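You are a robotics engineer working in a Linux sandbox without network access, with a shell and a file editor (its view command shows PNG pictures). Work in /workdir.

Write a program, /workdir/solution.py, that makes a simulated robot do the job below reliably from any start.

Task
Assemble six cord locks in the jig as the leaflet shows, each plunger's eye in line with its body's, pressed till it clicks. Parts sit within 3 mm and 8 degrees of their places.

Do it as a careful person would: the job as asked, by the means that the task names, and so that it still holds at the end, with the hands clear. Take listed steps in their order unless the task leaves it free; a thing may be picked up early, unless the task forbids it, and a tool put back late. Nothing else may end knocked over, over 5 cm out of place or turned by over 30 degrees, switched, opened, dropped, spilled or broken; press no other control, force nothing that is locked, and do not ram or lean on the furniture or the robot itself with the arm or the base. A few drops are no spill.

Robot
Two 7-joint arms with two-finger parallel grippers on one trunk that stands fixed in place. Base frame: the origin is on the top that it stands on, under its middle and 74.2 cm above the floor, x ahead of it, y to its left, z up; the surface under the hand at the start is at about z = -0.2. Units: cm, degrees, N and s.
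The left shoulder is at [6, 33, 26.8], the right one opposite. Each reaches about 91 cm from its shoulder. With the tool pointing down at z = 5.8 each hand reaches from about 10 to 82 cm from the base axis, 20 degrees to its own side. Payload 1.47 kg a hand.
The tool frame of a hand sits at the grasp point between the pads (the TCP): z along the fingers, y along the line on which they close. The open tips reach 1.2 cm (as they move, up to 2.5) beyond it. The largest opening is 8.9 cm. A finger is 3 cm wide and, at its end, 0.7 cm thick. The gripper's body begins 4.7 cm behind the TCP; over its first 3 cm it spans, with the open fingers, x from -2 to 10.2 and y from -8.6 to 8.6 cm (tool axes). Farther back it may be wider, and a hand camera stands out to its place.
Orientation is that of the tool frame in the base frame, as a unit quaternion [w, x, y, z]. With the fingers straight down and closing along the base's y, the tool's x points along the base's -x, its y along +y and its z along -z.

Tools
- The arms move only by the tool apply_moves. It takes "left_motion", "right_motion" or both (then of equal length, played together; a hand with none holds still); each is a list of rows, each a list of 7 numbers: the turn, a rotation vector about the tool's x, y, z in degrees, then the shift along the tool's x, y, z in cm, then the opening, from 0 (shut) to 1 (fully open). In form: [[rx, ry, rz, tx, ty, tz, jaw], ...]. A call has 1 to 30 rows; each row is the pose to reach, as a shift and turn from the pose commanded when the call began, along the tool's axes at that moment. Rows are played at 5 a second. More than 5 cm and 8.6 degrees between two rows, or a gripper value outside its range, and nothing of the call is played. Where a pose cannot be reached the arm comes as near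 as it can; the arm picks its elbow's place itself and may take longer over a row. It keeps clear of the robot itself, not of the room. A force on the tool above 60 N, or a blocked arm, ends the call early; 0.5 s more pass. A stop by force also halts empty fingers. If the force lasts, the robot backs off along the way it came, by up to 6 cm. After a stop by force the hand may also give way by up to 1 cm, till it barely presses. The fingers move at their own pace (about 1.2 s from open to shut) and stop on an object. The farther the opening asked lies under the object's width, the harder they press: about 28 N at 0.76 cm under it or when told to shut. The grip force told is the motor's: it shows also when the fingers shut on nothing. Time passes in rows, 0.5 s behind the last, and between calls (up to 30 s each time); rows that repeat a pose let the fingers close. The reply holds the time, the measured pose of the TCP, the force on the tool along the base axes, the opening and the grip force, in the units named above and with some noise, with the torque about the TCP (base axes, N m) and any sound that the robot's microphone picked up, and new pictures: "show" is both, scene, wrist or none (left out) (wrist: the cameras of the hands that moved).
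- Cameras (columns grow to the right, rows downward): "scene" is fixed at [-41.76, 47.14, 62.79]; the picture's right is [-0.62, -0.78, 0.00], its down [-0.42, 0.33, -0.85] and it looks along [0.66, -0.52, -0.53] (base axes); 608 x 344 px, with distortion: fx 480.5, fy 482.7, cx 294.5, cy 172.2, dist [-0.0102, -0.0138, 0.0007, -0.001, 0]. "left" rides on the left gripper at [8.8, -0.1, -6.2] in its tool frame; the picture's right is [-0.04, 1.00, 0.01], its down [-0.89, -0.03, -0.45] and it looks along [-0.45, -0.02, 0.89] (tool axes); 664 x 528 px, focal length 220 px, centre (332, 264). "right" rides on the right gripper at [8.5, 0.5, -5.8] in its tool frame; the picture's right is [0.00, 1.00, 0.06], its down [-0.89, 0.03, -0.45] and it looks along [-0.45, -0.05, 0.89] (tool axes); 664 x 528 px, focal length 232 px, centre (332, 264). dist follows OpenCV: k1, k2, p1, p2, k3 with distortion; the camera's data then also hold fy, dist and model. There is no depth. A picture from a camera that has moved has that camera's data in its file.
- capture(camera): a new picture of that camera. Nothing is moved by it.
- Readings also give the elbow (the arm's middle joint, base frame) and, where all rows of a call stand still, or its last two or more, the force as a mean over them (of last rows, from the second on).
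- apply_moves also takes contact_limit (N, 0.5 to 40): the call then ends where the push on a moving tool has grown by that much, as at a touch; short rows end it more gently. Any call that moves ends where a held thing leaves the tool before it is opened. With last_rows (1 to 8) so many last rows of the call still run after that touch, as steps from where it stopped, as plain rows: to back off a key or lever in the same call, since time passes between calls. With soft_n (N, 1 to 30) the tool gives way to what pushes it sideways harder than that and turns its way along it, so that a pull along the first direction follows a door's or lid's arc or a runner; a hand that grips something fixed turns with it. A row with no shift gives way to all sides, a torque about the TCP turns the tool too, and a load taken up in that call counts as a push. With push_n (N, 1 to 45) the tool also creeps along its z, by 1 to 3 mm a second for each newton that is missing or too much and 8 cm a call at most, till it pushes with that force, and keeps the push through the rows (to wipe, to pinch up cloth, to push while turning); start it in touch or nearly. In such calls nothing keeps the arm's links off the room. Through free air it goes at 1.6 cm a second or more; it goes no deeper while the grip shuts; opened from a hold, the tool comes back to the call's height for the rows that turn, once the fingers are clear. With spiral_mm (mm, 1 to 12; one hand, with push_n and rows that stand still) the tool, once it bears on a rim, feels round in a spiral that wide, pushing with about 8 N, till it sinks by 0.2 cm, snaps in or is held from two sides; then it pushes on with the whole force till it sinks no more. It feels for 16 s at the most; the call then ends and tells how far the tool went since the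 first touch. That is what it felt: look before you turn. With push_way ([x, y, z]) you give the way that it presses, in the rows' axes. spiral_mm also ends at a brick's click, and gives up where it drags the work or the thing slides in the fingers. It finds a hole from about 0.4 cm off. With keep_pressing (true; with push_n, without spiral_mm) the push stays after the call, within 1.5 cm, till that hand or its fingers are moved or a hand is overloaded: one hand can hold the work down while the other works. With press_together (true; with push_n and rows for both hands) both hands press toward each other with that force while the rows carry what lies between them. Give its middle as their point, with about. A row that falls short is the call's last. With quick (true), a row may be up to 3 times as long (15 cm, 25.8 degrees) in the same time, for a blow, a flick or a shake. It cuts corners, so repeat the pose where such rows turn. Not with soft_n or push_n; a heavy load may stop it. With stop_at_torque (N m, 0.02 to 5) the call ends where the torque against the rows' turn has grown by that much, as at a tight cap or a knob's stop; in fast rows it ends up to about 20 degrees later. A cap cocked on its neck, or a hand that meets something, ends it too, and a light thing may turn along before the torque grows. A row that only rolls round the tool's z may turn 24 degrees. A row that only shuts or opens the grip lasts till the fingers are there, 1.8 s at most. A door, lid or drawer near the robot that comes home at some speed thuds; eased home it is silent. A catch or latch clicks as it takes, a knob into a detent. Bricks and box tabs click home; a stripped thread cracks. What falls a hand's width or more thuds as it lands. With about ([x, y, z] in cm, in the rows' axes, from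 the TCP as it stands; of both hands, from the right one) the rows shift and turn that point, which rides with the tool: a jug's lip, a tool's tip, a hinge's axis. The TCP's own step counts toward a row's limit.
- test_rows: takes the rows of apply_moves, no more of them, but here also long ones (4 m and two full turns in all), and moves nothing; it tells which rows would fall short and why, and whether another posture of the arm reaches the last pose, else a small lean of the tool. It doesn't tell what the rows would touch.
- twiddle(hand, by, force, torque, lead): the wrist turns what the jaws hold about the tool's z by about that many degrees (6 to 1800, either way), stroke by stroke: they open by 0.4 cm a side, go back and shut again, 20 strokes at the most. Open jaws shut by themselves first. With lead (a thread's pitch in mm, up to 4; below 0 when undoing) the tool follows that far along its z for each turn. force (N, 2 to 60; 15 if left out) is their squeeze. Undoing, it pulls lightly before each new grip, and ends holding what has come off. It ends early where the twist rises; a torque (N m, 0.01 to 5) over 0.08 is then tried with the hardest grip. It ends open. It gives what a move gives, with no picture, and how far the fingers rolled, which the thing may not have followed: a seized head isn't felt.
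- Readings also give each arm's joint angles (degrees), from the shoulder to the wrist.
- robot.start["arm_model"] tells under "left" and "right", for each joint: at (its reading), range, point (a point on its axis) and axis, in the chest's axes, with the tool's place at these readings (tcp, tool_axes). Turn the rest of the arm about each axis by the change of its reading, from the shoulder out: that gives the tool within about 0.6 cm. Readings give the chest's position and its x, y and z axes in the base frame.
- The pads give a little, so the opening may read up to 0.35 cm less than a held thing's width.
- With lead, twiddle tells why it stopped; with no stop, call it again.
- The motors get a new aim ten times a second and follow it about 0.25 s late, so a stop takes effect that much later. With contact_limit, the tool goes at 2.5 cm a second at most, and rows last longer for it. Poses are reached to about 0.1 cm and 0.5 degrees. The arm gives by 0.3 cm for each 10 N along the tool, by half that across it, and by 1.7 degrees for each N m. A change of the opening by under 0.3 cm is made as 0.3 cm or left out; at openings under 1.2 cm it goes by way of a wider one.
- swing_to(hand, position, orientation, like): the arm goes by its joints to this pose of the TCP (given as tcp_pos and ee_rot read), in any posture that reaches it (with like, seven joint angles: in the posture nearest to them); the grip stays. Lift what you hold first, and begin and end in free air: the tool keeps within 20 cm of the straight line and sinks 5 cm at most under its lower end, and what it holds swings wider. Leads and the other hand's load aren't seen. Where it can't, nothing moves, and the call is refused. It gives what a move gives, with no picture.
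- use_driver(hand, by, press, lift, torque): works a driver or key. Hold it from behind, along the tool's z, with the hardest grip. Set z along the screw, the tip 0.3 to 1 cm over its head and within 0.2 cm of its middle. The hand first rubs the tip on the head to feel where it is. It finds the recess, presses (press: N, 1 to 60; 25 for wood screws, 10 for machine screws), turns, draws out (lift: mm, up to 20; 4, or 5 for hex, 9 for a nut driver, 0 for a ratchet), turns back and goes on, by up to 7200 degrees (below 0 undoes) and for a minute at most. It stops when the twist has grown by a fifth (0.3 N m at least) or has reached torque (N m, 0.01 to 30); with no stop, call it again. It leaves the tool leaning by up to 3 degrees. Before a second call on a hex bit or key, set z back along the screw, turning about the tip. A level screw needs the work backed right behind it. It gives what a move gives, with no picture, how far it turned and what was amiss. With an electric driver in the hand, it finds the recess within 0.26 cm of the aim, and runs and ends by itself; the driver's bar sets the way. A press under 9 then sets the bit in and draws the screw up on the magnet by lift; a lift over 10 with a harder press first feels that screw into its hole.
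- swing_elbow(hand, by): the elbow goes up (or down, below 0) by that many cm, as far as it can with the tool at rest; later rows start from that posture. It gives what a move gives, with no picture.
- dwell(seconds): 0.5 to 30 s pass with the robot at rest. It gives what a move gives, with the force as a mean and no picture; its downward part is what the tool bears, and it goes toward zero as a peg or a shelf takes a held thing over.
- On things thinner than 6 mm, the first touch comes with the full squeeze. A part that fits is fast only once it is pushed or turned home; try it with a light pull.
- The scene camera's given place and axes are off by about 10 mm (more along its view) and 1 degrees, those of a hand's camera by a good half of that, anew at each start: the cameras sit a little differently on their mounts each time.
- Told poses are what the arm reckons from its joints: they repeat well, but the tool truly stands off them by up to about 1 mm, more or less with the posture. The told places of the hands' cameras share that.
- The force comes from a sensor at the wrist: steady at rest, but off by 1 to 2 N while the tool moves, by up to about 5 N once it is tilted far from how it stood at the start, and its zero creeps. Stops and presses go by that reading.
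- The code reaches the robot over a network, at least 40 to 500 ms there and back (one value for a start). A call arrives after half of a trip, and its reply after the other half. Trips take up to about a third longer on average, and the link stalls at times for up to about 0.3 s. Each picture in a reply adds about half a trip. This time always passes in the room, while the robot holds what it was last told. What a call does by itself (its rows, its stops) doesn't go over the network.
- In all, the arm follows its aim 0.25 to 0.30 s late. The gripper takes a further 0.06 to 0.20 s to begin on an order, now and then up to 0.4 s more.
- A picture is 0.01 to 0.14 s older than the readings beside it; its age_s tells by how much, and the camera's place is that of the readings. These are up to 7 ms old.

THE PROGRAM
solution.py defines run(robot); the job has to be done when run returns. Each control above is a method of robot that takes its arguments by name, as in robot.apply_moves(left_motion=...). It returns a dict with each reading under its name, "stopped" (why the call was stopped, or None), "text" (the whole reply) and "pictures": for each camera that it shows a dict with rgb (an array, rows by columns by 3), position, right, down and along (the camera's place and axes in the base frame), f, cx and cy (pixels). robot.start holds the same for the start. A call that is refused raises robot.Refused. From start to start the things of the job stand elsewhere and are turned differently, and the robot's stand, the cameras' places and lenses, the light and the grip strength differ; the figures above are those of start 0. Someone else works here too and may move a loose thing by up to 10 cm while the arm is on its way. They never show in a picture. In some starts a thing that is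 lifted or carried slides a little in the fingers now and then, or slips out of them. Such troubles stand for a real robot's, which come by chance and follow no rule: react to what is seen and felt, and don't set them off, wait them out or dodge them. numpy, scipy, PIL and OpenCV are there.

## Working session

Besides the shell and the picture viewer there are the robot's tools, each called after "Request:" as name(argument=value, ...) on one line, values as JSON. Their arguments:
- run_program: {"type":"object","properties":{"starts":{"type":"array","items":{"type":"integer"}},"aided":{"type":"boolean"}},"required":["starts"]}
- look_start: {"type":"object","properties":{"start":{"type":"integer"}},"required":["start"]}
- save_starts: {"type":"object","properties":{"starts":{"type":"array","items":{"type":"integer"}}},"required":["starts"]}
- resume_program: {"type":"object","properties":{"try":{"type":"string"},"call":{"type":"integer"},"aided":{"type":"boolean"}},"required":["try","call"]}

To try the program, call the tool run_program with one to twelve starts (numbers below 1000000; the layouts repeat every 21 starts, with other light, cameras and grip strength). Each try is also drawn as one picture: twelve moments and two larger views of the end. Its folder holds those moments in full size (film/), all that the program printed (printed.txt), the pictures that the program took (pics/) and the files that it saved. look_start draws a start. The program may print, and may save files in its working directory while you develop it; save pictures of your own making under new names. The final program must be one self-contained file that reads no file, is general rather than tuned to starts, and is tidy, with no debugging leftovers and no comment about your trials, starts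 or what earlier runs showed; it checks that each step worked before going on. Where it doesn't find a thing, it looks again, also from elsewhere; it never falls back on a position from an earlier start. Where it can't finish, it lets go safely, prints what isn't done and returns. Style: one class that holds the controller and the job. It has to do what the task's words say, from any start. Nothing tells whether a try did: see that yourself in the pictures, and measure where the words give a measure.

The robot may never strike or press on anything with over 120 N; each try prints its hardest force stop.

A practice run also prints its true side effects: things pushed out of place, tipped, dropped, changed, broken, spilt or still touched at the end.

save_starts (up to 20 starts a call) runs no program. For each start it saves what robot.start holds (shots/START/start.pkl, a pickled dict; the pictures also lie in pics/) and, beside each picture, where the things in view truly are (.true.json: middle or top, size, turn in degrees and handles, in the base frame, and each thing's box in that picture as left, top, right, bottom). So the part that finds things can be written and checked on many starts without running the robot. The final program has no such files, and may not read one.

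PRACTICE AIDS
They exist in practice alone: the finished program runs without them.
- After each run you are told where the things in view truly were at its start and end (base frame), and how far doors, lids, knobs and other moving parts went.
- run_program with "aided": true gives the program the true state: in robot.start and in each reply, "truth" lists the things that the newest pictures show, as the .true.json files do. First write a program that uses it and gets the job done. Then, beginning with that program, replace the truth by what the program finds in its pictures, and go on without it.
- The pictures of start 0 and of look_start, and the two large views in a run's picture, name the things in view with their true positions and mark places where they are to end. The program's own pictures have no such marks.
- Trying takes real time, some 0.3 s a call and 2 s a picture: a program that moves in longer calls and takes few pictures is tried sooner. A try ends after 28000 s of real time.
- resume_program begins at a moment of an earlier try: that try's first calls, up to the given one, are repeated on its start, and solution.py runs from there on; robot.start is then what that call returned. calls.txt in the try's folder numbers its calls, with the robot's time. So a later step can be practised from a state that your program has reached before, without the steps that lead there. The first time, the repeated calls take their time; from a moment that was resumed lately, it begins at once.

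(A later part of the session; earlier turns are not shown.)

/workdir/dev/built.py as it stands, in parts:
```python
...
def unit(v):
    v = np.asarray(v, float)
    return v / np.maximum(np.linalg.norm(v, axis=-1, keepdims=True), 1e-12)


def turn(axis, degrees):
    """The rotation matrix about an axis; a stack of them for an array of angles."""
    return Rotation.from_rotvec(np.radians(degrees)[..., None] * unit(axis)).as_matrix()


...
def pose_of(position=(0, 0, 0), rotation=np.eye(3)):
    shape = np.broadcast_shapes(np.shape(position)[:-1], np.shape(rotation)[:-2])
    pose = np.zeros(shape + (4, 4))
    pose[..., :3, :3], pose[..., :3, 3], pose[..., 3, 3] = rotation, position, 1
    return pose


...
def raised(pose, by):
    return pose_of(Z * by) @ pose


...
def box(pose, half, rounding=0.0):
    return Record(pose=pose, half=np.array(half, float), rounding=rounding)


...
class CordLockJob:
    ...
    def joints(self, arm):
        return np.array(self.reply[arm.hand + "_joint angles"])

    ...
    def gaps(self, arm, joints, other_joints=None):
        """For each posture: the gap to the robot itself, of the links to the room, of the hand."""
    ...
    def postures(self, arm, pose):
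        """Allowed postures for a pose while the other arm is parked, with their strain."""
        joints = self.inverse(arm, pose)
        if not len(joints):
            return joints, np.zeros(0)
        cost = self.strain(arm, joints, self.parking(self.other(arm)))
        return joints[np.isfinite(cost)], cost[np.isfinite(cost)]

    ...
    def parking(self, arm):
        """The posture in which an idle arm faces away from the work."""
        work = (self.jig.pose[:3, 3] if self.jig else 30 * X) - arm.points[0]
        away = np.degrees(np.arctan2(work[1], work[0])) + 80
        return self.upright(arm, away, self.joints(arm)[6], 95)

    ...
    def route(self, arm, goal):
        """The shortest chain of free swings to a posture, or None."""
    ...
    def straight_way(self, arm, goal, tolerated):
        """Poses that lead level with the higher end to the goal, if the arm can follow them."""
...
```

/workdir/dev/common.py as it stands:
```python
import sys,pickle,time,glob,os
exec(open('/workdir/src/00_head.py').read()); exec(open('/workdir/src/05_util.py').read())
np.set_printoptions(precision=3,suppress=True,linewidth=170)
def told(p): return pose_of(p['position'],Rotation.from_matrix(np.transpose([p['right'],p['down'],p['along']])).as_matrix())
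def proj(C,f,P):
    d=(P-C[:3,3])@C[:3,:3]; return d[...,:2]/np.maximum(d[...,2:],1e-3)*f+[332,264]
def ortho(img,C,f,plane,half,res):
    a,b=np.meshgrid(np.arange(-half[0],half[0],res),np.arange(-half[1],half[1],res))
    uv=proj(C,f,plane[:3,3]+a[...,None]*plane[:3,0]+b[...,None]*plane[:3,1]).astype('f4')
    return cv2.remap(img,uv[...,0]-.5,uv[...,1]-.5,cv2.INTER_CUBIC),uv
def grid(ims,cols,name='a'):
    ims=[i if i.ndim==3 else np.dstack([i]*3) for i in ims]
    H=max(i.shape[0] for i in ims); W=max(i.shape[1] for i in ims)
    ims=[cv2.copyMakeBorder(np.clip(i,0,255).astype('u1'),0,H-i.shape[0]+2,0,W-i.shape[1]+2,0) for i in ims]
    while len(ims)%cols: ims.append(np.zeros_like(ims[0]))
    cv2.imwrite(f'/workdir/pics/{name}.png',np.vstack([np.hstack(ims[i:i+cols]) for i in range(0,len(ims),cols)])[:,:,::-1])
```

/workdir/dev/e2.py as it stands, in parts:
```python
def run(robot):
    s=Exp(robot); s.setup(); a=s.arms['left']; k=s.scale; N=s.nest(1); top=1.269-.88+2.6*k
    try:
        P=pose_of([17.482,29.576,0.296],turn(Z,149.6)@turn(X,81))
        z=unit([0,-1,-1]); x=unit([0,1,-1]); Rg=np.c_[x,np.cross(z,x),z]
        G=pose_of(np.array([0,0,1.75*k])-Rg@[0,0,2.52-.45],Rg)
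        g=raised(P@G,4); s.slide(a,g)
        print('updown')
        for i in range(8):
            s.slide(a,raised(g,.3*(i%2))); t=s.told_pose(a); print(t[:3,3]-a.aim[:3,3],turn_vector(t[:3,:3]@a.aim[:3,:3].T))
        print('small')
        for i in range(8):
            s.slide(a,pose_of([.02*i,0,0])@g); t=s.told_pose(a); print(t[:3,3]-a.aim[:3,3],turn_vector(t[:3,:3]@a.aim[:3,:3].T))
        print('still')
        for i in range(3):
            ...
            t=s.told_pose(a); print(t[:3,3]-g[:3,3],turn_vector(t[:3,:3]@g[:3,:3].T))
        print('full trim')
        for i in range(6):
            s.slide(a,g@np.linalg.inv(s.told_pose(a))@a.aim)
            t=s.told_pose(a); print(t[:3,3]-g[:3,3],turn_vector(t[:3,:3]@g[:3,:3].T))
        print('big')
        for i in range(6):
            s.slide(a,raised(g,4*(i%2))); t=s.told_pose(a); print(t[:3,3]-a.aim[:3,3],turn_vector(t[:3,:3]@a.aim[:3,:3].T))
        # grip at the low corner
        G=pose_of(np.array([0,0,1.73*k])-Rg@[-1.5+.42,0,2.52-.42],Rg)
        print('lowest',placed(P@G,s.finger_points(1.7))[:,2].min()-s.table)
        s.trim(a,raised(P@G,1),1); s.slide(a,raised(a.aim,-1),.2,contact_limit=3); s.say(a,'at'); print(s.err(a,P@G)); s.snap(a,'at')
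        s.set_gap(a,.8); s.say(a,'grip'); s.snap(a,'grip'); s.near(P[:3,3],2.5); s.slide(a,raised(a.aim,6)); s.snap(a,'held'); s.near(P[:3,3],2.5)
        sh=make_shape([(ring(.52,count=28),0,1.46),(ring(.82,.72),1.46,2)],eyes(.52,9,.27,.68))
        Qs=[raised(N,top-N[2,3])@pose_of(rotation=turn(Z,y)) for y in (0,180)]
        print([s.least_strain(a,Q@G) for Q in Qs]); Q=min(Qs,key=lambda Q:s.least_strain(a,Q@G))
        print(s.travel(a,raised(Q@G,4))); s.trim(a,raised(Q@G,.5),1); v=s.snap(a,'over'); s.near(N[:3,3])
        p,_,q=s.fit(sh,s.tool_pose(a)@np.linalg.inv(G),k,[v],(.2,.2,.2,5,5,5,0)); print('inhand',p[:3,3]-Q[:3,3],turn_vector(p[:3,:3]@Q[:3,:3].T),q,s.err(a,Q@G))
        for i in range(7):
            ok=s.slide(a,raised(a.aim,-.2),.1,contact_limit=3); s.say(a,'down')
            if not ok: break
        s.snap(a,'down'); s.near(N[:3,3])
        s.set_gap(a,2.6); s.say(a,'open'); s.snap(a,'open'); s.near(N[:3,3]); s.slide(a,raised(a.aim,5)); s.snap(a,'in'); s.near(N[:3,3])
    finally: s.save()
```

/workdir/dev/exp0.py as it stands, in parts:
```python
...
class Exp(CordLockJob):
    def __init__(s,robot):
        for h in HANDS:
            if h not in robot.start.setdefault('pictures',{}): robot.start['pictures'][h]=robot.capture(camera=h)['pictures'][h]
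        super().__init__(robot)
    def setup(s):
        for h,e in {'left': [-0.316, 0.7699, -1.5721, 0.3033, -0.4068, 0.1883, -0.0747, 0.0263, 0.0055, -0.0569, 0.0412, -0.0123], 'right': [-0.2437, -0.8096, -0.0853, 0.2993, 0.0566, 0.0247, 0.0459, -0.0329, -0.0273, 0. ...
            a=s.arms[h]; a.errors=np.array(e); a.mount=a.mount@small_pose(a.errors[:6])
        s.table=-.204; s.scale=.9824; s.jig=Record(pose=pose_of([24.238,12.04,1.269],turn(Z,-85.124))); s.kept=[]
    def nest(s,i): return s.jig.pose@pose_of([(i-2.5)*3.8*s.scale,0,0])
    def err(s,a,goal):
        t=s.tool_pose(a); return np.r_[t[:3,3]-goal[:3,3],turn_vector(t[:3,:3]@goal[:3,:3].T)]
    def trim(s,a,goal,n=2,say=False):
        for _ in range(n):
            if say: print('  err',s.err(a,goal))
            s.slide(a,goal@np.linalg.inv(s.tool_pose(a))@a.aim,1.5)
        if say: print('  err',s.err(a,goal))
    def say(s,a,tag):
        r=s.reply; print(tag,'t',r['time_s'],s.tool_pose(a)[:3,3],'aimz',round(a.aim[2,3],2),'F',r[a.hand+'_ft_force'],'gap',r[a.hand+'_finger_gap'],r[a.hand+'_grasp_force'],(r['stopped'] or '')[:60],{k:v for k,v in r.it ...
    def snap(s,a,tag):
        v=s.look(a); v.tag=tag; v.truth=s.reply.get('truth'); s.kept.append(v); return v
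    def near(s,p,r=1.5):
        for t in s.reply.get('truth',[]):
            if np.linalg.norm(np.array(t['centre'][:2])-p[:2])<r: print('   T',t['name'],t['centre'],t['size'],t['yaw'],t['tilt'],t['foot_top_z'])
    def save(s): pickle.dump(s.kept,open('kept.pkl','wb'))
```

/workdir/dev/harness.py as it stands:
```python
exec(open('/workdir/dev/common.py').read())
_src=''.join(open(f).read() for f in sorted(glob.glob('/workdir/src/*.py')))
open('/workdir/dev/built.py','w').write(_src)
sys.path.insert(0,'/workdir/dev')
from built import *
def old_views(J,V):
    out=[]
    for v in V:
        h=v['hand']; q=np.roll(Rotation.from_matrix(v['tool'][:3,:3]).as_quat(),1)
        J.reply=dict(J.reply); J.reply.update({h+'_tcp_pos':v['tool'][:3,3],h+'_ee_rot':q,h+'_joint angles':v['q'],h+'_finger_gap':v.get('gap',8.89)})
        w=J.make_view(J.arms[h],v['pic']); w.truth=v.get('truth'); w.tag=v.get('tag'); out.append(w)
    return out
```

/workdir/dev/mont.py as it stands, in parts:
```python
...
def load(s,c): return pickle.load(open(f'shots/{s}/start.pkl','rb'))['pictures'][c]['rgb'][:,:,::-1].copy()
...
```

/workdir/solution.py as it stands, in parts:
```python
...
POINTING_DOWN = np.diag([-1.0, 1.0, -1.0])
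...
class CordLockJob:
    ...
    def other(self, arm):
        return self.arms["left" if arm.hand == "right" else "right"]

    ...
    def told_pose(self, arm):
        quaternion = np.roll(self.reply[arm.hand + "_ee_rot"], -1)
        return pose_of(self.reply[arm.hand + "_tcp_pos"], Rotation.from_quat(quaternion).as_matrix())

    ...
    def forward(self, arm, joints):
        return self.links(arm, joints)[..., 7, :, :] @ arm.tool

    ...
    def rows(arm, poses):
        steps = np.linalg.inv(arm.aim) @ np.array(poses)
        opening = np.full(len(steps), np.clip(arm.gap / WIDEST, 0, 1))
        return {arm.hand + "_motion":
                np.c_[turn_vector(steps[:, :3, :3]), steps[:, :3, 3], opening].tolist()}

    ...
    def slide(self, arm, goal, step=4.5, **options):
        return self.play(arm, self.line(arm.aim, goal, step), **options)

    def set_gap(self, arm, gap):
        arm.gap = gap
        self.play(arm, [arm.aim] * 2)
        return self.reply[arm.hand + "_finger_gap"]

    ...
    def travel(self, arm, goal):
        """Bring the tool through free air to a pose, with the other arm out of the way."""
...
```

View /workdir/pics/a.png

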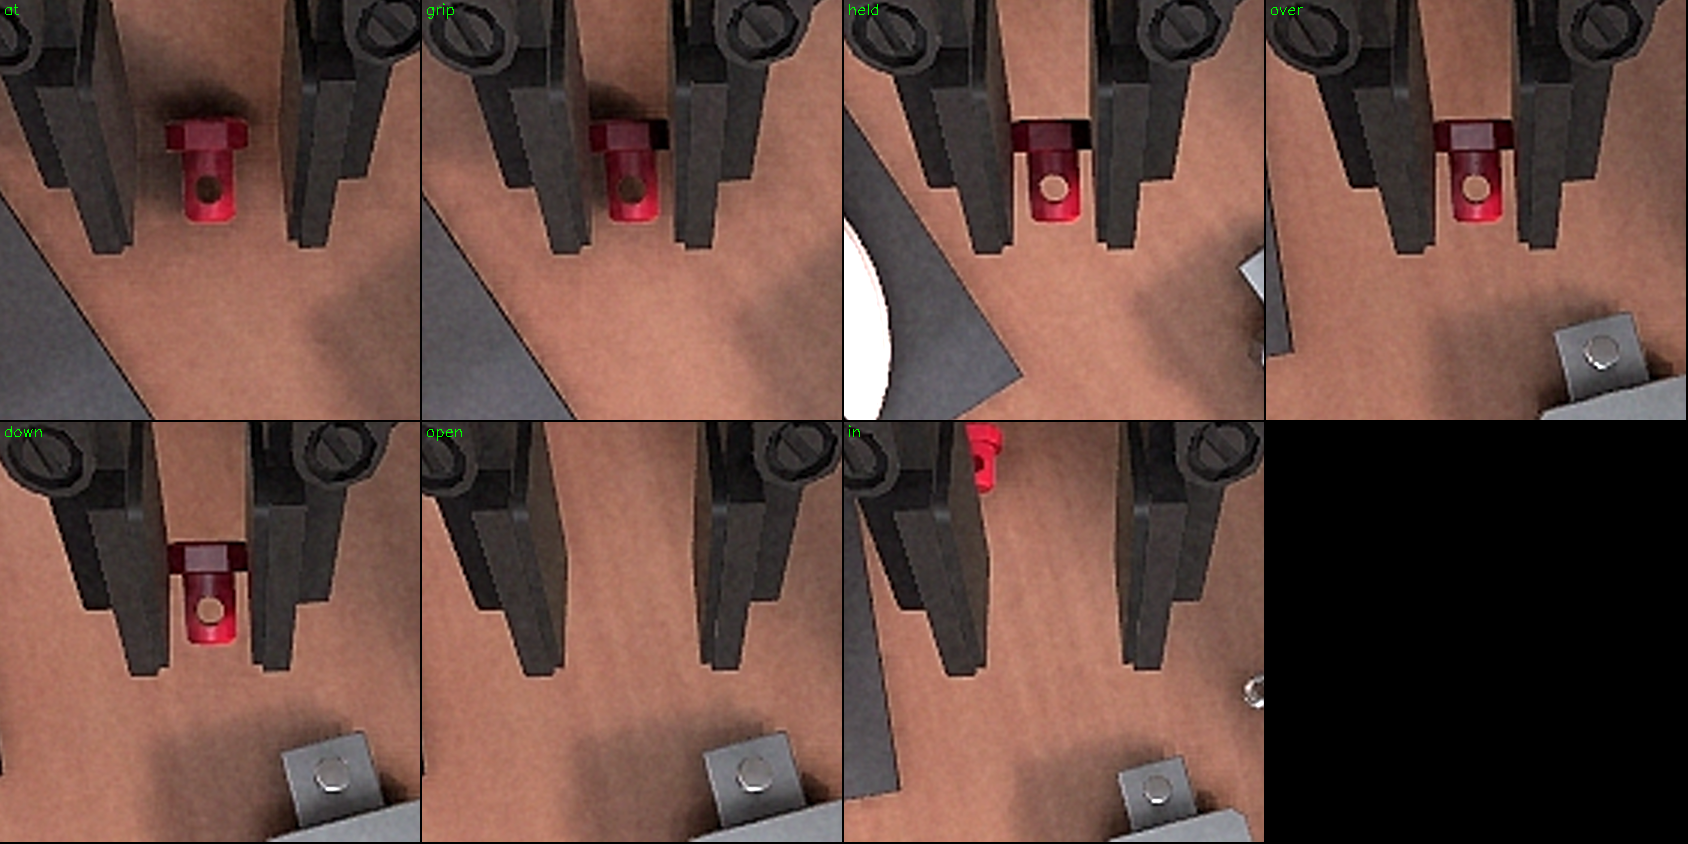

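```bash
cd /workdir && cat > dev/t9.py <<'E'
exec(open('/workdir/dev/harness.py').read())
K=pickle.load(open('/workdir/runs/010_start0/kept.pkl','rb'))
J,L=pickle.load(open('dev/J0.pkl','rb')); s=J
J.furniture=lambda: [box(pose_of([0,0,-50.2]),[300,300,50]), box(pose_of([54,0,12],turn(Y,35)),[2,100,16])]; J.part_boxes=lambda:[]
J.jig=Record(pose=pose_of([24.238,12.04,1.269],turn(Z,-85.124))); k=.9824; N=J.jig.pose@pose_of([-1.5*3.8*k,0,0]); top=1.269-.88+2.6*k
a=J.arms['left']; v=K[2]; J.reply['left_joint angles']=v.joints; J.reply['right_joint angles']=J.parking(J.arms['right']); a.aim=v.tool; a.gap=.8
z=unit([0,-1,-1]); x=unit([0,1,-1]); Rg=np.c_[x,np.cross(z,x),z]
G=pose_of(np.array([0,0,1.73*k])-Rg@[-1.5+.42,0,2.52-.42],Rg)
goal=raised(raised(N,top-N[2,3])@G,4)
q,c=J.postures(a,goal); print(len(q),q[c.argmin()],c.min(),J.gaps(a,v.joints[None]))
print(J.straight_way(a,goal,c.min()+1) is not None); print(J.route(a,q[c.argmin()]))
print(K[2].arm.points,a.points,K[2].arm.tool,a.tool)
E
python3 dev/t9.py; sed -n 1,12p runs/008_start0/calls.txt
```

```text
78 [  6.461   5.87   14.432 139.006  17.179  77.589  16.   ] 0.028403330402393026 (array([4.23]), array([21.82]), array([6.209]))
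False
[array([  6.461,   5.87 ,  14.432, 139.006,  17.179,  77.589,  16.   ])]
[[  5.99   32.99   26.82 ]
 [  5.99   32.99   26.82 ]
 [  5.993  32.987  56.124]
 [ 11.25   32.988  56.122]
 [  3.504  32.986  90.365]
 [  3.504  32.986  90.365]
 [ -4.103  32.988 100.069]] [[  5.99   32.99   26.82 ]
 [  5.99   32.99   26.82 ]
 [  5.993  32.987  56.124]
 [ 11.25   32.988  56.122]
 [  3.504  32.986  90.365]
 [  3.504  32.986  90.365]
 [ -4.103  32.988 100.069]] [[ -1.     -0.     -0.     -4.11 ]
 [  0.     -1.      0.     32.989]
 [ -0.      0.      1.    115.039]
 [  0.      0.      0.      1.   ]] [[ -1.     -0.     -0.     -4.11 ]
 [  0.     -1.      0.     32.989]
 [ -0.      0.      1.    115.039]
 [  0.      0.      0.      1.   ]]
1 1.9 s apply_moves
2 3.7 s swing_to
3 5.5 s swing_to
4 9.5 s apply_moves
5 10.9 s apply_moves
6 11.9 s apply_moves
7 12.9 s apply_moves
8 13.9 s apply_moves
9 15.0 s apply_moves
10 16.0 s apply_moves
11 18.0 s apply_moves
12 19.2 s apply_moves
```

```bash
cd /workdir && python3 - <<'E'
s=open('dev/exp0.py').read()
s=s.replace("        super().__init__(robot)","""        sw=robot.swing_to
        def swing_to(**k):
            try: return sw(**k)
            except robot.Refused as e: print('REFUSED',e,k); raise
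        robot.swing_to=swing_to
        super().__init__(robot)""")
open('dev/exp0.py','w').write(s)
s=open('dev/e2.py').read()
i=s.index("        g=raised(P@G,4)"); j=s.index("        # grip at")
s=s[:i]+s[j:]
i=s.index("        print('lowest'"); j=s.index("        sh=make")
s=s[:i]+"        a.gap=.8\n"+s[j:]
s=s.replace("print(s.travel(a,raised(Q@G,4))); s.trim(a,raised(Q@G,.5),1)","""ok=s.travel(a,raised(Q@G,4))
        if not ok:
            print(s.joints(s.other(a)),s.parking(s.other(a))); s.slide(a,raised(a.aim,8)); ok=s.travel(a,raised(Q@G,4))
        if not ok: return
        s.trim(a,raised(Q@G,.5),1)""")
open('dev/e3.py','w').write(s)
E
cat src/*.py dev/exp0.py dev/e3.py > solution.py
```

```text
(no output)
```

Request:
resume_program(try="010_start0", call=101, aided=true)

```text
start 0: the program ran to its end; ended at 154 s after 21 calls; force stops 0; side effects: none; picture: runs/011_start0/film.png
truly, at the start (base frame, cm): cord lock body middle [34.3, -27.5, 1.1], turned -164.0 degrees; small spring middle [26.9, 27.7, 0.4], turned 83.0 degrees; cord lock body middle [16.0, 11.2, 1.1], turned 127.0 degrees; small spring middle [19.7, -2.4, 0.4], turned 29.0 degrees; small spring middle [19.9, 8.2, 0.4], turned 125.0 degrees; cord lock body middle [2.6, 9.6, 1.1], turned 50.0 degrees; small spring middle [18.3, 12.7, 0.4], turned 54.0 degrees; cord lock body middle [44.3, -16.5, 1.1], turned 9.0 degrees; small spring middle [41.4, 13.8, 0.4], turned -4.0 degrees; cord lock body middle [26.2, -21.4, 1.1], turned 176.0 degrees; small spring middle [17.0, 4.5, 0.4], turned -68.0 degrees; loose plunger middle [28.2, -2.0, 0.4], turned 179.0 degrees; loose plunger middle [18.0, 30.5, 0.4], turned 150.0 degrees; loose plunger middle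 [11.3, 5.7, 0.4], turned 107.0 degrees; loose plunger middle [33.0, 8.1, 0.4], turned 128.0 degrees; loose plunger middle [25.1, 36.8, 0.4], turned 139.0 degrees
truly, at the end (base frame, cm): cord lock body middle [34.3, -27.5, 1.1], turned -164.0 degrees; small spring middle [26.9, 27.7, 0.4], turned 83.0 degrees; cord lock body middle [23.7, 17.6, 1.6], turned 95.0 degrees; small spring middle [19.7, -2.4, 0.4], turned 29.0 degrees; cord lock body middle [8.3, -6.9, 1.1], turned -130.0 degrees; cord lock body middle [2.6, 9.6, 1.1], turned 50.0 degrees; small spring middle [18.3, 12.7, 0.4], turned 54.0 degrees; cord lock body middle [44.3, -16.5, 1.1], turned 9.0 degrees; cord lock body middle [26.2, -21.4, 1.1], turned 176.0 degrees; small spring middle [17.0, 4.5, 0.4], turned -68.0 degrees; loose plunger middle [28.2, -2.0, 0.4], turned 179.0 degrees; loose plunger middle [23.8, 17.6, 3.0], turned -84.0 degrees; loose plunger middle [11.3, 5.7, 0.4], turned 107.0 degrees; loose plunger middle [33.0, 8.1, 0.4], turned 128.0 degrees; loose plunger middle [25.1, 36.8, 0.4], turned 139.0 degrees; loose plunger middle [18.6, -12.6, 0.4], turned 97.0 degrees
002491477458957, 17.81054468212271, 9.364040916810279], 'like': [53.88605031214821, 6.88651927389188, -33.21403735109298, 138.6768764449489, 21.050823184509746, 79.20841994450355, 12.000000000000002], 'orientation': [0.01627869799195769, 0.9230432712882265, 0.039300253469959925, -0.3823370416248115]}
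REFUSED it found no way there; nothing moved {'hand': 'left', 'position': [26.002491477458957, 17.81054468212271, 9.364040916810279], 'like': [-28.41618046128676, 8.618111044686996, 49.454904300024985, 139.26968675268287, 13.26721625055472, 76.32286919611396, 20.0], 'orientation': [0.01627869799195769, 0.9230432712882265, 0.039300253469959925, -0.3823370416248115]}
REFUSED it found no way there; nothing moved {'hand': 'left', 'position': [26.002491477458957, 17.81054468212271, 9.364040916810279], 'like': [78.04831759276475, 10.87644158274426, -57.68454277432341, 138.28464892498434, 24.871367100769113, 81.19923984485715, 8.0], 'orientation': [0.01627869799195769, 0.9230432712882265, 0.039300253469959925, -0.3823370416248115]}
[ 145.4  -39.9    0.9   94.9    0.8  125.1 -147.9] [ 147.949  -40.       0.      95.       0.     125.    -147.9  ]
   T cord lock body [23.8, 17.6, 1.6] [1.7, 1.5, 2.6] 95.0 0 [0.4, 2.9]
   T loose plunger [23.7, 17.6, 4.5] [1.7, 1.5, 2.0] -86.0 0 [3.5, 5.5]
inhand [-0.347 -0.035  0.533] [ 0.411 -1.508  0.115] 0.5104163742133861 [-0.041 -0.04   0.49   0.021  0.051 -0.066]
down t 139.1 [25.961 17.761  5.634] aimz 5.66 F [0.0, 0.3, 0.7] gap 1.67 21.7  {}
down t 140.5 [25.931 17.771  5.423] aimz 5.46 F [0.2, 0.4, 0.6] gap 1.67 21.9  {}
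down t 141.9 [25.931 17.791  5.213] aimz 5.26 F [0.0, 0.4, 0.7] gap 1.67 21.3  {}
down t 143.3 [25.941 17.811  5.063] aimz 5.06 F [0.1, 0.6, 0.6] gap 1.67 21.4  {}
down t 144.7 [25.931 17.811  4.873] aimz 4.86 F [0.2, 0.4, 0.4] gap 1.67 21.3  {}
down t 146.1 [25.941 17.791  4.622] aimz 4.66 F [0.2, 0.3, 0.5] gap 1.67 21.8  {}
down t 147.5 [25.951 17.801  4.482] aimz 4.46 F [0.2, 0.3, 0.7] gap 1.67 21.5  {}
   T cord lock body [23.7, 17.6, 1.6] [1.7, 1.5, 2.6] 95.0 1 [0.4, 2.9]
   T loose plunger [23.7, 17.6, 3.1] [1.7, 1.5, 2.0] -86.0 0 [2.2, 4.1]
open t 150.2 [25.951 17.801  4.492] aimz 4.46 F [0.2, 0.3, 0.7] gap 2.55 0.1  {}
   T cord lock body [23.7, 17.6, 1.6] [1.7, 1.5, 2.6] 95.0 0 [0.4, 2.9]
   T loose plunger [23.8, 17.6, 3.0] [1.7, 1.5, 2.0] -84.0 0 [2.0, 4.0]
   T cord lock body [23.7, 17.6, 1.6] [1.7, 1.5, 2.6] 95.0 0 [0.4, 2.9]
   T loose plunger [23.8, 17.6, 3.0] [1.7, 1.5, 2.0] -84.0 0 [2.0, 4.0]
```

```bash
cd /workdir && cat > dev/e4.py <<'E'
def run(robot):
    s=Exp(robot); s.setup(); a=s.arms['left']; k=s.scale; N=s.nest(1); top=1.269-.88+2.6*k
    try:
        Q=raised(N,4.0-N[2,3]+2.45)@pose_of(rotation=turn(Z,90)@POINTING_DOWN)
        s.set_gap(a,5); print(s.travel(a,raised(Q,4))); s.snap(a,'before'); s.set_gap(a,0)
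        s.trim(a,raised(Q,.3),1); s.snap(a,'shut')
        for i in range(12):
            ok=s.slide(a,raised(a.aim,-.2),.1); s.say(a,'down')
            if 'click' in s.reply['text']: print(s.reply['text'][-300:])
            if abs(s.reply['left_ft_force'][2])>35 or not ok: break
        s.snap(a,'pressed'); s.near(N[:3,3])
        s.slide(a,raised(a.aim,4),1); s.set_gap(a,5); s.snap(a,'after'); s.near(N[:3,3])
    finally: s.save()
E
tail -1 runs/011_start0/calls.txt; cat src/*.py dev/exp0.py dev/e4.py > solution.py; cat >> dev/t9.py <<'E'
js=np.linspace(v.joints,q[c.argmin()],12); print(J.forward(a,js)[:,:3,3]); print(np.array(J.gaps(a,js)))
E
python3 dev/t9.py | tail -15
```

```text
118 153.6 s apply_moves
[[18.463 31.221  8.967]
 [19.235 32.205  9.45 ]
 [20.169 32.745  9.931]
 [21.222 32.821 10.352]
 [22.337 32.424 10.666]
 [23.446 31.555 10.841]
 [24.475 30.226 10.86 ]
 [25.35  28.461 10.728]
 [25.997 26.29  10.465]
 [26.354 23.756 10.111]
 [26.366 20.91   9.721]
 [25.999 17.806  9.364]]
[[ 4.23   4.702  5.639  6.979  8.535  9.631 10.819 12.102 13.066 13.266 13.518 13.804]
 [21.82  21.82  21.82  21.82  21.653 20.08  18.295 16.517 14.813 13.256 11.912 10.84 ]
 [ 6.209  6.54   6.955  7.393  7.795  8.031  7.943  7.759  7.499  6.779  5.892  5.661]]
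```

Request:
resume_program(try="011_start0", call=122, aided=true)

```text
refused: call: 1 to 118 in that try
```

Request:
resume_program(try="011_start0", call=118, aided=true)

```text
start 0: the program ran to its end; ended at 177 s after 16 calls; force stops 0; side effects: none; picture: runs/012_start0/film.png
truly, at the start (base frame, cm): cord lock body middle [34.3, -27.5, 1.1], turned -164.0 degrees; small spring middle [26.9, 27.7, 0.4], turned 83.0 degrees; cord lock body middle [16.0, 11.2, 1.1], turned 127.0 degrees; small spring middle [19.7, -2.4, 0.4], turned 29.0 degrees; small spring middle [19.9, 8.2, 0.4], turned 125.0 degrees; cord lock body middle [2.6, 9.6, 1.1], turned 50.0 degrees; small spring middle [18.3, 12.7, 0.4], turned 54.0 degrees; cord lock body middle [44.3, -16.5, 1.1], turned 9.0 degrees; small spring middle [41.4, 13.8, 0.4], turned -4.0 degrees; cord lock body middle [26.2, -21.4, 1.1], turned 176.0 degrees; small spring middle [17.0, 4.5, 0.4], turned -68.0 degrees; loose plunger middle [28.2, -2.0, 0.4], turned 179.0 degrees; loose plunger middle [18.0, 30.5, 0.4], turned 150.0 degrees; loose plunger middle [11.3, 5.7, 0.4], turned 107.0 degrees; loose plunger middle [33.0, 8.1, 0.4], turned 128.0 degrees; loose plunger middle [25.1, 36.8, 0.4], turned 139.0 degrees
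truly, at the end (base frame, cm): cord lock body middle [34.3, -27.5, 1.1], turned -164.0 degrees; small spring middle [26.9, 27.7, 0.4], turned 83.0 degrees; cord lock body middle [23.8, 17.7, 1.6], turned 95.0 degrees; small spring middle [19.7, -2.4, 0.4], turned 29.0 degrees; cord lock body middle [8.3, -6.9, 1.1], turned -130.0 degrees; cord lock body middle [2.6, 9.6, 1.1], turned 50.0 degrees; small spring middle [18.3, 12.7, 0.4], turned 54.0 degrees; cord lock body middle [44.3, -16.5, 1.1], turned 9.0 degrees; small spring middle [41.4, 13.8, 0.4], turned -4.0 degrees; cord lock body middle [26.2, -21.4, 1.1], turned 176.0 degrees; small spring middle [17.0, 4.5, 0.4], turned -68.0 degrees; loose plunger middle [28.2, -2.0, 0.4], turned 179.0 degrees; loose plunger middle [23.7, 17.7, 3.0], turned -89.0 degrees; loose plunger middle [11.3, 5.7, 0.4], turned 107.0 degrees; loose plunger middle [33.0, 8.1, 0.4], turned 128.0 degrees; loose plunger middle [25.1, 36.8, 0.4], turned 139.0 degrees
True
down t 165.9 [23.705 17.573  6.514] aimz 6.49 F [-0.1, 0.3, 0.5] gap 0.0 22.4  {}
down t 167.3 [23.735 17.563  6.424] aimz 6.29 F [0.1, 0.4, 3.0] gap 0.0 21.7  {}
down t 168.7 [23.805 17.534  6.384] aimz 6.09 F [-0.8, 0.6, 7.7] gap 0.0 21.9  {}
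down t 170.1 [23.825 17.474  6.343] aimz 5.89 F [-1.5, 1.3, 12.8] gap 0.0 22.4  {}
down t 171.5 [23.865 17.484  6.333] aimz 6.31 F [-3.5, 0.7, 15.6] gap 0.0 21.9  {}
   T cord lock body [23.8, 17.6, 1.6] [1.7, 1.5, 2.6] 95.0 2 [0.3, 2.9]
   T loose plunger [23.9, 17.6, 3.0] [1.7, 1.5, 2.0] -89.0 2 [1.9, 4.0]
   T cord lock body [23.8, 17.7, 1.6] [1.7, 1.5, 2.6] 95.0 0 [0.4, 2.9]
   T loose plunger [23.7, 17.7, 3.0] [1.7, 1.5, 2.0] -89.0 0 [2.0, 4.0]
```

```bash
cd /workdir && cat > dev/e4.py <<'E'
def run(robot):
    s=Exp(robot); s.setup(); a=s.arms['left']; k=s.scale; N=s.nest(1); top=1.269-.88+2.6*k
    try:
        Q=raised(N,4.0-N[2,3]+2.45)@pose_of(rotation=turn(Z,90)@POINTING_DOWN)
        s.set_gap(a,5); print(s.travel(a,raised(Q,4))); s.snap(a,'before'); s.set_gap(a,0)
        s.trim(a,raised(Q,.1),1); s.snap(a,'shut')
        for f in (10,20,30,42):
            s.reply=robot.apply_moves(left_motion=[[0]*7]*6,push_n=f); s.say(a,'push'); t=s.reply['text']; print([l for l in t.split('\n') if not l.startswith(('left_','right_','chest','time'))])
            s.reply=robot.apply_moves(left_motion=[[0]*7],show='wrist'); s.say(a,'then'); s.near(N[:3,3])
            if 'click' in t: break
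        a.aim=s.told_pose(a)
        s.snap(a,'pressed'); s.near(N[:3,3])
        s.slide(a,raised(a.aim,4),1); s.set_gap(a,5); s.snap(a,'after'); s.near(N[:3,3])
    finally: s.save()
E
cat src/*.py dev/exp0.py dev/e4.py > solution.py
```

```text
(no output)
```

Request:
resume_program(try="011_start0", call=118, aided=true)

```text
start 0: the program ran to its end; ended at 183 s after 19 calls; force stops 0; side effects: none; picture: runs/013_start0/film.png
truly, at the start (base frame, cm): cord lock body middle [34.3, -27.5, 1.1], turned -164.0 degrees; small spring middle [26.9, 27.7, 0.4], turned 83.0 degrees; cord lock body middle [16.0, 11.2, 1.1], turned 127.0 degrees; small spring middle [19.7, -2.4, 0.4], turned 29.0 degrees; small spring middle [19.9, 8.2, 0.4], turned 125.0 degrees; cord lock body middle [2.6, 9.6, 1.1], turned 50.0 degrees; small spring middle [18.3, 12.7, 0.4], turned 54.0 degrees; cord lock body middle [44.3, -16.5, 1.1], turned 9.0 degrees; small spring middle [41.4, 13.8, 0.4], turned -4.0 degrees; cord lock body middle [26.2, -21.4, 1.1], turned 176.0 degrees; small spring middle [17.0, 4.5, 0.4], turned -68.0 degrees; loose plunger middle [28.2, -2.0, 0.4], turned 179.0 degrees; loose plunger middle [18.0, 30.5, 0.4], turned 150.0 degrees; loose plunger middle [11.3, 5.7, 0.4], turned 107.0 degrees; loose plunger middle [33.0, 8.1, 0.4], turned 128.0 degrees; loose plunger middle [25.1, 36.8, 0.4], turned 139.0 degrees
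truly, at the end (base frame, cm): cord lock body middle [34.3, -27.5, 1.1], turned -164.0 degrees; small spring middle [26.9, 27.7, 0.4], turned 83.0 degrees; cord lock body middle [23.8, 17.6, 1.6], turned 95.0 degrees; small spring middle [19.7, -2.4, 0.4], turned 29.0 degrees; cord lock body middle [8.3, -6.9, 1.1], turned -130.0 degrees; cord lock body middle [2.6, 9.6, 1.1], turned 50.0 degrees; small spring middle [18.3, 12.7, 0.4], turned 54.0 degrees; cord lock body middle [44.3, -16.5, 1.1], turned 9.0 degrees; small spring middle [41.4, 13.8, 0.4], turned -4.0 degrees; cord lock body middle [26.2, -21.4, 1.1], turned 176.0 degrees; small spring middle [17.0, 4.5, 0.4], turned -68.0 degrees; loose plunger middle [28.2, -2.0, 0.4], turned 179.0 degrees; loose plunger middle [23.8, 17.6, 2.9], turned -89.0 degrees; loose plunger middle [11.3, 5.7, 0.4], turned 107.0 degrees; loose plunger middle [33.0, 8.1, 0.4], turned 128.0 degrees; loose plunger middle [25.1, 36.8, 0.4], turned 139.0 degrees
True
push t 166.3 [23.875 17.483  6.384] aimz 6.54 F [-1.3, 1.3, 10.4] gap 0.0 21.5  {}
["left joints allow a turn about the tool's z of: [80.0, -130.0]"]
then t 167.3 [23.865 17.473  6.384] aimz 6.54 F [-1.1, 1.2, 10.5] gap 0.0 21.9  {}
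   T cord lock body [23.8, 17.6, 1.6] [1.7, 1.5, 2.6] 95.0 1 [0.3, 2.9]
   T loose plunger [23.8, 17.5, 3.0] [1.7, 1.5, 2.0] -89.0 1 [2.0, 4.0]
push t 169.4 [23.895 17.413  6.354] aimz 6.54 F [-2.9, 3.0, 18.3] gap 0.0 22.1  {}
["left joints allow a turn about the tool's z of: [80.0, -130.0]"]
then t 170.4 [23.895 17.413  6.353] aimz 6.54 F [-2.9, 2.7, 18.2] gap 0.0 21.8  {}
   T cord lock body [23.8, 17.6, 1.6] [1.7, 1.5, 2.6] 95.0 2 [0.3, 2.9]
   T loose plunger [23.9, 17.5, 3.0] [1.7, 1.5, 2.0] -89.0 3 [1.9, 4.0]
push t 172.6 [24.025 17.364  6.243] aimz 6.54 F [-7.2, 3.9, 29.7] gap 0.0 22.1  {'heard': 'snap'}
["left joints allow a turn about the tool's z of: [80.0, -120.0]", 'heard: snap']
then t 173.6 [24.015 17.364  6.243] aimz 6.54 F [-7.4, 3.9, 29.7] gap 0.0 21.9  {}
   T cord lock body [23.9, 17.6, 1.6] [1.7, 1.5, 2.6] 95.0 4 [0.2, 2.9]
   T loose plunger [23.9, 17.5, 2.8] [1.7, 1.5, 2.0] -89.0 6 [1.7, 3.9]
push t 175.7 [24.015 17.294  6.233] aimz 6.54 F [-10.1, 7.0, 41.4] gap 0.0 22.5  {}
["left joints allow a turn about the tool's z of: [80.0, -120.0]"]
then t 176.7 [24.015 17.294  6.243] aimz 6.54 F [-10.2, 7.0, 41.6] gap 0.0 21.9  {}
   T cord lock body [23.8, 17.6, 1.6] [1.7, 1.5, 2.6] 95.0 6 [0.2, 3.0]
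   T loose plunger [23.9, 17.4, 2.8] [1.7, 1.5, 2.0] -89.0 8 [1.7, 3.9]
   T cord lock body [23.8, 17.6, 1.6] [1.7, 1.5, 2.6] 95.0 6 [0.2, 3.0]
   T loose plunger [23.9, 17.4, 2.8] [1.7, 1.5, 2.0] -89.0 8 [1.7, 3.9]
   T cord lock body [23.8, 17.6, 1.6] [1.7, 1.5, 2.6] 95.0 0 [0.4, 2.9]
   T loose plunger [23.8, 17.6, 2.9] [1.7, 1.5, 2.0] -89.0 0 [1.9, 3.9]
```

```bash
cd /workdir && cat > dev/e4.py <<'E'
def run(robot):
    s=Exp(robot); s.setup(); a=s.arms['left']; k=s.scale; N=s.nest(1); top=1.269-.88+2.6*k
    def see(tag): s.snap(a,tag); print(tag); s.near(N[:3,3])
    try:
        see('t0'); robot.dwell(seconds=10); see('t10')
        Q=raised(N,4.0-N[2,3]+2.52-.5)@pose_of(rotation=turn(Z,180)@POINTING_DOWN)
        s.set_gap(a,2.6); print(s.travel(a,raised(Q,4))); see('before')
        s.trim(a,Q,1); s.set_gap(a,0); s.say(a,'grip'); see('grip')
        for i in range(9):
            d=s.err(a,Q); g=pose_of([-d[0],-d[1],-.2])@a.aim
            s.reply=robot.apply_moves(**s.rows(a,[g])); a.aim=g; s.say(a,'push'); f=s.reply['left_ft_force'][2]
            if 'heard' in s.reply or f>40 or s.err(a,Q)[2]<-.5: break
        see('pressed')
        g=raised(Q,-.15); s.reply=robot.apply_moves(**s.rows(a,[g])); a.aim=g; s.say(a,'back'); see('back')
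        s.slide(a,a.aim@pose_of(rotation=turn(Z,15))); s.say(a,'turn'); print(s.reply['left_wrist_torque']); see('turned')
        s.set_gap(a,2.6); s.slide(a,raised(a.aim,4),1); see('after')
    finally: s.save()
E
cat src/*.py dev/exp0.py dev/e4.py > solution.py
```

```text
(no output)
```

Request:
resume_program(try="011_start0", call=118, aided=true)

```text
start 0: the program ran to its end; ended at 197 s after 27 calls; force stops 0; side effects: none; picture: runs/014_start0/film.png
truly, at the start (base frame, cm): cord lock body middle [34.3, -27.5, 1.1], turned -164.0 degrees; small spring middle [26.9, 27.7, 0.4], turned 83.0 degrees; cord lock body middle [16.0, 11.2, 1.1], turned 127.0 degrees; small spring middle [19.7, -2.4, 0.4], turned 29.0 degrees; small spring middle [19.9, 8.2, 0.4], turned 125.0 degrees; cord lock body middle [2.6, 9.6, 1.1], turned 50.0 degrees; small spring middle [18.3, 12.7, 0.4], turned 54.0 degrees; cord lock body middle [44.3, -16.5, 1.1], turned 9.0 degrees; small spring middle [41.4, 13.8, 0.4], turned -4.0 degrees; cord lock body middle [26.2, -21.4, 1.1], turned 176.0 degrees; small spring middle [17.0, 4.5, 0.4], turned -68.0 degrees; loose plunger middle [28.2, -2.0, 0.4], turned 179.0 degrees; loose plunger middle [18.0, 30.5, 0.4], turned 150.0 degrees; loose plunger middle [11.3, 5.7, 0.4], turned 107.0 degrees; loose plunger middle [33.0, 8.1, 0.4], turned 128.0 degrees; loose plunger middle [25.1, 36.8, 0.4], turned 139.0 degrees
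truly, at the end (base frame, cm): cord lock body middle [34.3, -27.5, 1.1], turned -164.0 degrees; small spring middle [26.9, 27.7, 0.4], turned 83.0 degrees; cord lock body middle [23.8, 17.6, 1.6], turned 94.0 degrees; small spring middle [19.7, -2.4, 0.4], turned 29.0 degrees; cord lock body middle [8.3, -6.9, 1.1], turned -130.0 degrees; cord lock body middle [2.6, 9.6, 1.1], turned 50.0 degrees; small spring middle [18.3, 12.7, 0.4], turned 54.0 degrees; cord lock body middle [44.3, -16.5, 1.1], turned 9.0 degrees; small spring middle [41.4, 13.8, 0.4], turned -4.0 degrees; cord lock body middle [26.2, -21.4, 1.1], turned 176.0 degrees; small spring middle [17.0, 4.5, 0.4], turned -68.0 degrees; loose plunger middle [28.2, -2.0, 0.4], turned 179.0 degrees; loose plunger middle [23.8, 17.6, 3.0], turned -100.0 degrees; loose plunger middle [11.3, 5.7, 0.4], turned 107.0 degrees; loose plunger middle [33.0, 8.1, 0.4], turned 128.0 degrees; loose plunger middle [25.1, 36.8, 0.4], turned 139.0 degrees
t0
   T cord lock body [23.7, 17.6, 1.6] [1.7, 1.5, 2.6] 95.0 0 [0.4, 2.9]
   T loose plunger [23.7, 17.7, 3.0] [1.7, 1.5, 2.0] -89.0 0 [2.0, 4.0]
t10
   T cord lock body [23.7, 17.6, 1.6] [1.7, 1.5, 2.6] 95.0 0 [0.4, 2.9]
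   T loose plunger [23.7, 17.7, 3.0] [1.7, 1.5, 2.0] -89.0 0 [2.0, 4.0]
True
before
   T cord lock body [23.7, 17.6, 1.6] [1.7, 1.5, 2.6] 95.0 0 [0.4, 2.9]
   T loose plunger [23.7, 17.7, 3.0] [1.7, 1.5, 2.0] -89.0 0 [2.0, 4.0]
grip t 175.3 [23.782 17.72   5.936] aimz 5.97 F [-0.1, 0.6, 0.4] gap 1.48 27.6  {}
grip
   T cord lock body [23.8, 17.7, 1.6] [1.7, 1.5, 2.6] 96.0 0 [0.4, 2.9]
   T loose plunger [23.8, 17.7, 3.0] [1.7, 1.5, 2.0] -87.0 0 [2.0, 4.0]
push t 177.4 [23.752 17.6    5.886] aimz 5.77 F [-0.2, 1.1, 5.3] gap 1.48 28.4  {}
push t 178.4 [23.781 17.57   5.875] aimz 5.57 F [-0.6, 1.9, 8.7] gap 1.48 27.9  {}
push t 179.8 [23.787 17.592  5.852] aimz 5.37 F [-0.7, 1.1, 14.5] gap 1.48 28.3  {}
push t 181.2 [23.812 17.614  5.846] aimz 5.17 F [-0.2, 0.8, 20.5] gap 1.48 27.6  {}
push t 182.1 [23.812 17.624  5.846] aimz 4.97 F [-0.1, 0.7, 20.5] gap 1.48 28.0  {}
push t 183.1 [23.812 17.624  5.846] aimz 4.77 F [0.0, 0.9, 20.6] gap 1.48 27.9  {}
push t 184.1 [23.812 17.624  5.846] aimz 4.57 F [-0.2, 0.8, 20.4] gap 1.48 27.9  {}
push t 185.1 [23.812 17.624  5.846] aimz 4.37 F [-0.1, 0.7, 20.4] gap 1.48 28.0  {}
push t 186.1 [23.812 17.624  5.846] aimz 4.17 F [-0.3, 0.7, 20.5] gap 1.48 28.0  {}
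pressed
   T cord lock body [23.8, 17.6, 1.6] [1.7, 1.5, 2.6] 95.0 0 [0.3, 2.9]
   T loose plunger [23.9, 17.6, 2.9] [1.7, 1.5, 2.0] -86.0 0 [2.0, 3.9]
back t 188.2 [23.813 17.584  5.847] aimz 5.87 F [-0.8, 1.3, 21.0] gap 1.48 27.8  {}
back
   T cord lock body [23.8, 17.6, 1.6] [1.7, 1.5, 2.6] 95.0 0 [0.3, 2.9]
   T loose plunger [23.9, 17.6, 2.9] [1.7, 1.5, 2.0] -86.0 0 [2.0, 3.9]
turn t 190.6 [23.806 17.573  5.84 ] aimz 5.87 F [-0.3, 0.9, 17.8] gap 1.48 27.7  {}
[-0.1, 0.01, 0.0]
turned
   T cord lock body [23.8, 17.6, 1.6] [1.7, 1.5, 2.6] 94.0 0 [0.3, 2.9]
   T loose plunger [23.8, 17.6, 2.9] [1.7, 1.5, 2.0] -100.0 0 [2.0, 3.9]
after
   T cord lock body [23.8, 17.6, 1.6] [1.7, 1.5, 2.6] 94.0 0 [0.4, 2.9]
   T loose plunger [23.8, 17.6, 3.0] [1.7, 1.5, 2.0] -100.0 0 [2.0, 4.0]
```

```bash
cd /workdir && cat > dev/e4.py <<'E'
def run(robot):
    s=Exp(robot); s.setup(); a=s.arms['left']; k=s.scale; N=s.nest(1); top=1.269-.88+2.6*k
    def see(tag): s.snap(a,tag); print(tag); s.near(N[:3,3])
    def txt(): print([l for l in s.reply['text'].split('\n') if not l.startswith(('left_','right_','chest','time','left joints'))])
    try:
        Q=raised(N,4.0-N[2,3]+2.52-.5)@pose_of(rotation=turn(Z,180)@POINTING_DOWN)
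        s.set_gap(a,2.6); print(s.travel(a,raised(Q,4)))
        s.trim(a,Q@pose_of(rotation=turn(Z,14)),1); s.set_gap(a,0); s.say(a,'grip'); see('grip14')
        s.set_gap(a,2.6); see('open'); s.trim(a,Q@pose_of(rotation=turn(Z,-10)),1); s.set_gap(a,0); s.say(a,'grip'); see('grip-10')
        s.trim(a,Q,1); see('0')
        for f in (12,20,26,32,38,44):
            d=s.err(a,Q); d=a.aim[:3,:3].T@[-d[0],-d[1],0]
            s.reply=robot.apply_moves(left_motion=[[0,0,0,*d,0]]*4,push_n=f); s.say(a,'push'); txt()
            if 'heard' in s.reply or s.err(a,Q)[2]<-.5: break
        see('pressed')
        d=s.err(a,Q); d=a.aim[:3,:3].T@[-d[0],-d[1],0]
        s.reply=robot.apply_moves(left_motion=[[0,0,0,*d,0]]*6,push_n=2); s.say(a,'relax'); txt(); see('relaxed')
        a.aim=s.told_pose(a); s.trim(a,raised(Q,-.1),1); s.say(a,'centred')
        for i in range(3): s.slide(a,raised(a.aim,.1),contact_limit=4); s.say(a,'pull')
        see('pulled'); s.trim(a,raised(Q,-.1),1)
        s.slide(a,a.aim@pose_of(rotation=turn(Z,12))); s.say(a,'turn'); print(s.reply['left_wrist_torque']); see('turned')
        s.set_gap(a,2.6); s.slide(a,raised(a.aim,4),1); see('after')
    finally: s.save()
E
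sed -i "s/print('   T',t\['name'\],t\['centre'\],t\['size'\]/print('   T',t['name'][-7:],t['centre']/" dev/exp0.py; cat src/*.py dev/exp0.py dev/e4.py > solution.py
```

```text
(no output)
```

Request:
resume_program(try="011_start0", call=118, aided=true)

```text
start 0: the program ran to its end; ended at 196 s after 31 calls; force stops 0; side effects: none; picture: runs/015_start0/film.png
truly, at the start (base frame, cm): cord lock body middle [34.3, -27.5, 1.1], turned -164.0 degrees; small spring middle [26.9, 27.7, 0.4], turned 83.0 degrees; cord lock body middle [16.0, 11.2, 1.1], turned 127.0 degrees; small spring middle [19.7, -2.4, 0.4], turned 29.0 degrees; small spring middle [19.9, 8.2, 0.4], turned 125.0 degrees; cord lock body middle [2.6, 9.6, 1.1], turned 50.0 degrees; small spring middle [18.3, 12.7, 0.4], turned 54.0 degrees; cord lock body middle [44.3, -16.5, 1.1], turned 9.0 degrees; small spring middle [41.4, 13.8, 0.4], turned -4.0 degrees; cord lock body middle [26.2, -21.4, 1.1], turned 176.0 degrees; small spring middle [17.0, 4.5, 0.4], turned -68.0 degrees; loose plunger middle [28.2, -2.0, 0.4], turned 179.0 degrees; loose plunger middle [18.0, 30.5, 0.4], turned 150.0 degrees; loose plunger middle [11.3, 5.7, 0.4], turned 107.0 degrees; loose plunger middle [33.0, 8.1, 0.4], turned 128.0 degrees; loose plunger middle [25.1, 36.8, 0.4], turned 139.0 degrees
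truly, at the end (base frame, cm): cord lock body middle [34.3, -27.5, 1.1], turned -164.0 degrees; small spring middle [26.9, 27.7, 0.4], turned 83.0 degrees; cord lock body middle [23.8, 17.6, 1.6], turned 95.0 degrees; small spring middle [19.7, -2.4, 0.4], turned 29.0 degrees; cord lock body middle [8.3, -6.9, 1.1], turned -130.0 degrees; cord lock body middle [2.6, 9.6, 1.1], turned 50.0 degrees; small spring middle [18.3, 12.7, 0.4], turned 54.0 degrees; cord lock body middle [44.3, -16.5, 1.1], turned 9.0 degrees; small spring middle [41.4, 13.8, 0.4], turned -4.0 degrees; cord lock body middle [26.2, -21.4, 1.1], turned 176.0 degrees; small spring middle [17.0, 4.5, 0.4], turned -68.0 degrees; loose plunger middle [28.2, -2.0, 0.4], turned 179.0 degrees; loose plunger middle [23.7, 17.6, 3.0], turned -101.0 degrees; loose plunger middle [11.3, 5.7, 0.4], turned 107.0 degrees; loose plunger middle [33.0, 8.1, 0.4], turned 128.0 degrees; loose plunger middle [25.1, 36.8, 0.4], turned 139.0 degrees
True
grip t 161.1 [23.835 17.698  6.009] aimz 6.01 F [0.0, 0.3, 0.5] gap 1.6 27.5  {}
grip14
   T ck body [23.8, 17.6, 1.6] 95.0 0 [0.4, 2.9]
   T plunger [23.8, 17.6, 3.0] -89.0 1 [2.0, 4.0]
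open
   T ck body [23.8, 17.6, 1.6] 95.0 0 [0.4, 2.9]
   T plunger [23.8, 17.6, 3.0] -90.0 0 [2.0, 4.0]
grip t 168.1 [23.753 17.529  5.978] aimz 6.03 F [-0.3, 0.4, 0.5] gap 1.63 27.8  {}
grip-10
   T ck body [23.8, 17.6, 1.6] 95.0 0 [0.4, 2.9]
   T plunger [23.8, 17.6, 3.0] -90.0 0 [2.0, 4.0]
0
   T ck body [23.8, 17.7, 1.7] 95.0 5 [0.3, 3.0]
   T plunger [23.8, 17.8, 3.1] -100.0 0 [2.1, 4.1]
push t 173.2 [23.791 17.55   5.905] aimz 6.07 F [0.0, 0.3, 11.9] gap 1.6 27.6  {}
[]
push t 175.0 [23.787 17.632  5.781] aimz 6.07 F [0.3, 0.6, 16.5] gap 1.56 27.8  {}
[]
push t 176.6 [23.817 17.622  5.531] aimz 6.07 F [-0.5, 0.5, 22.6] gap 1.48 27.7  {}
[]
push t 178.4 [23.765 17.623  5.248] aimz 6.07 F [-0.8, 0.5, 32.2] gap 1.44 28.1  {}
[]
pressed
   T ck body [23.8, 17.6, 1.6] 95.0 0 [0.3, 2.9]
   T plunger [23.8, 17.6, 3.0] -85.0 1 [2.0, 4.0]
relax t 181.5 [23.655 17.663  5.348] aimz 5.24 F [0.8, -0.3, 3.5] gap 1.44 27.8  {}
[]
relaxed
   T ck body [23.7, 17.7, 1.7] 95.0 2 [0.4, 3.0]
   T plunger [23.7, 17.7, 3.1] -85.0 1 [2.1, 4.1]
centred t 183.6 [23.705 17.643  5.78 ] aimz 5.91 F [0.0, 0.7, 0.2] gap 1.44 28.2  {}
pull t 184.6 [23.696 17.652  5.901] aimz 6.01 F [0.0, 0.4, 0.5] gap 1.44 27.7  {}
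pull t 185.6 [23.717 17.662  5.972] aimz 6.11 F [-0.3, 0.6, 0.5] gap 1.44 27.6  {}
pull t 186.6 [23.697 17.642  6.092] aimz 6.21 F [-0.1, 0.8, 0.5] gap 1.44 28.5  {}
pulled
   T ck body [23.8, 17.6, 1.6] 95.0 0 [0.4, 2.9]
   T plunger [23.8, 17.6, 3.8] -85.0 1 [2.8, 4.8]
turn t 190.0 [23.768 17.561  5.963] aimz 6.04 F [0.0, 0.7, 0.4] gap 1.44 27.6  {}
[-0.11, 0.01, 0.0]
turned
   T ck body [23.8, 17.6, 1.6] 95.0 0 [0.4, 2.9]
   T plunger [23.8, 17.5, 3.7] -97.0 0 [2.7, 4.7]
after
   T ck body [23.8, 17.6, 1.6] 95.0 0 [0.4, 2.9]
   T plunger [23.7, 17.6, 3.0] -101.0 0 [2.0, 4.0]
```

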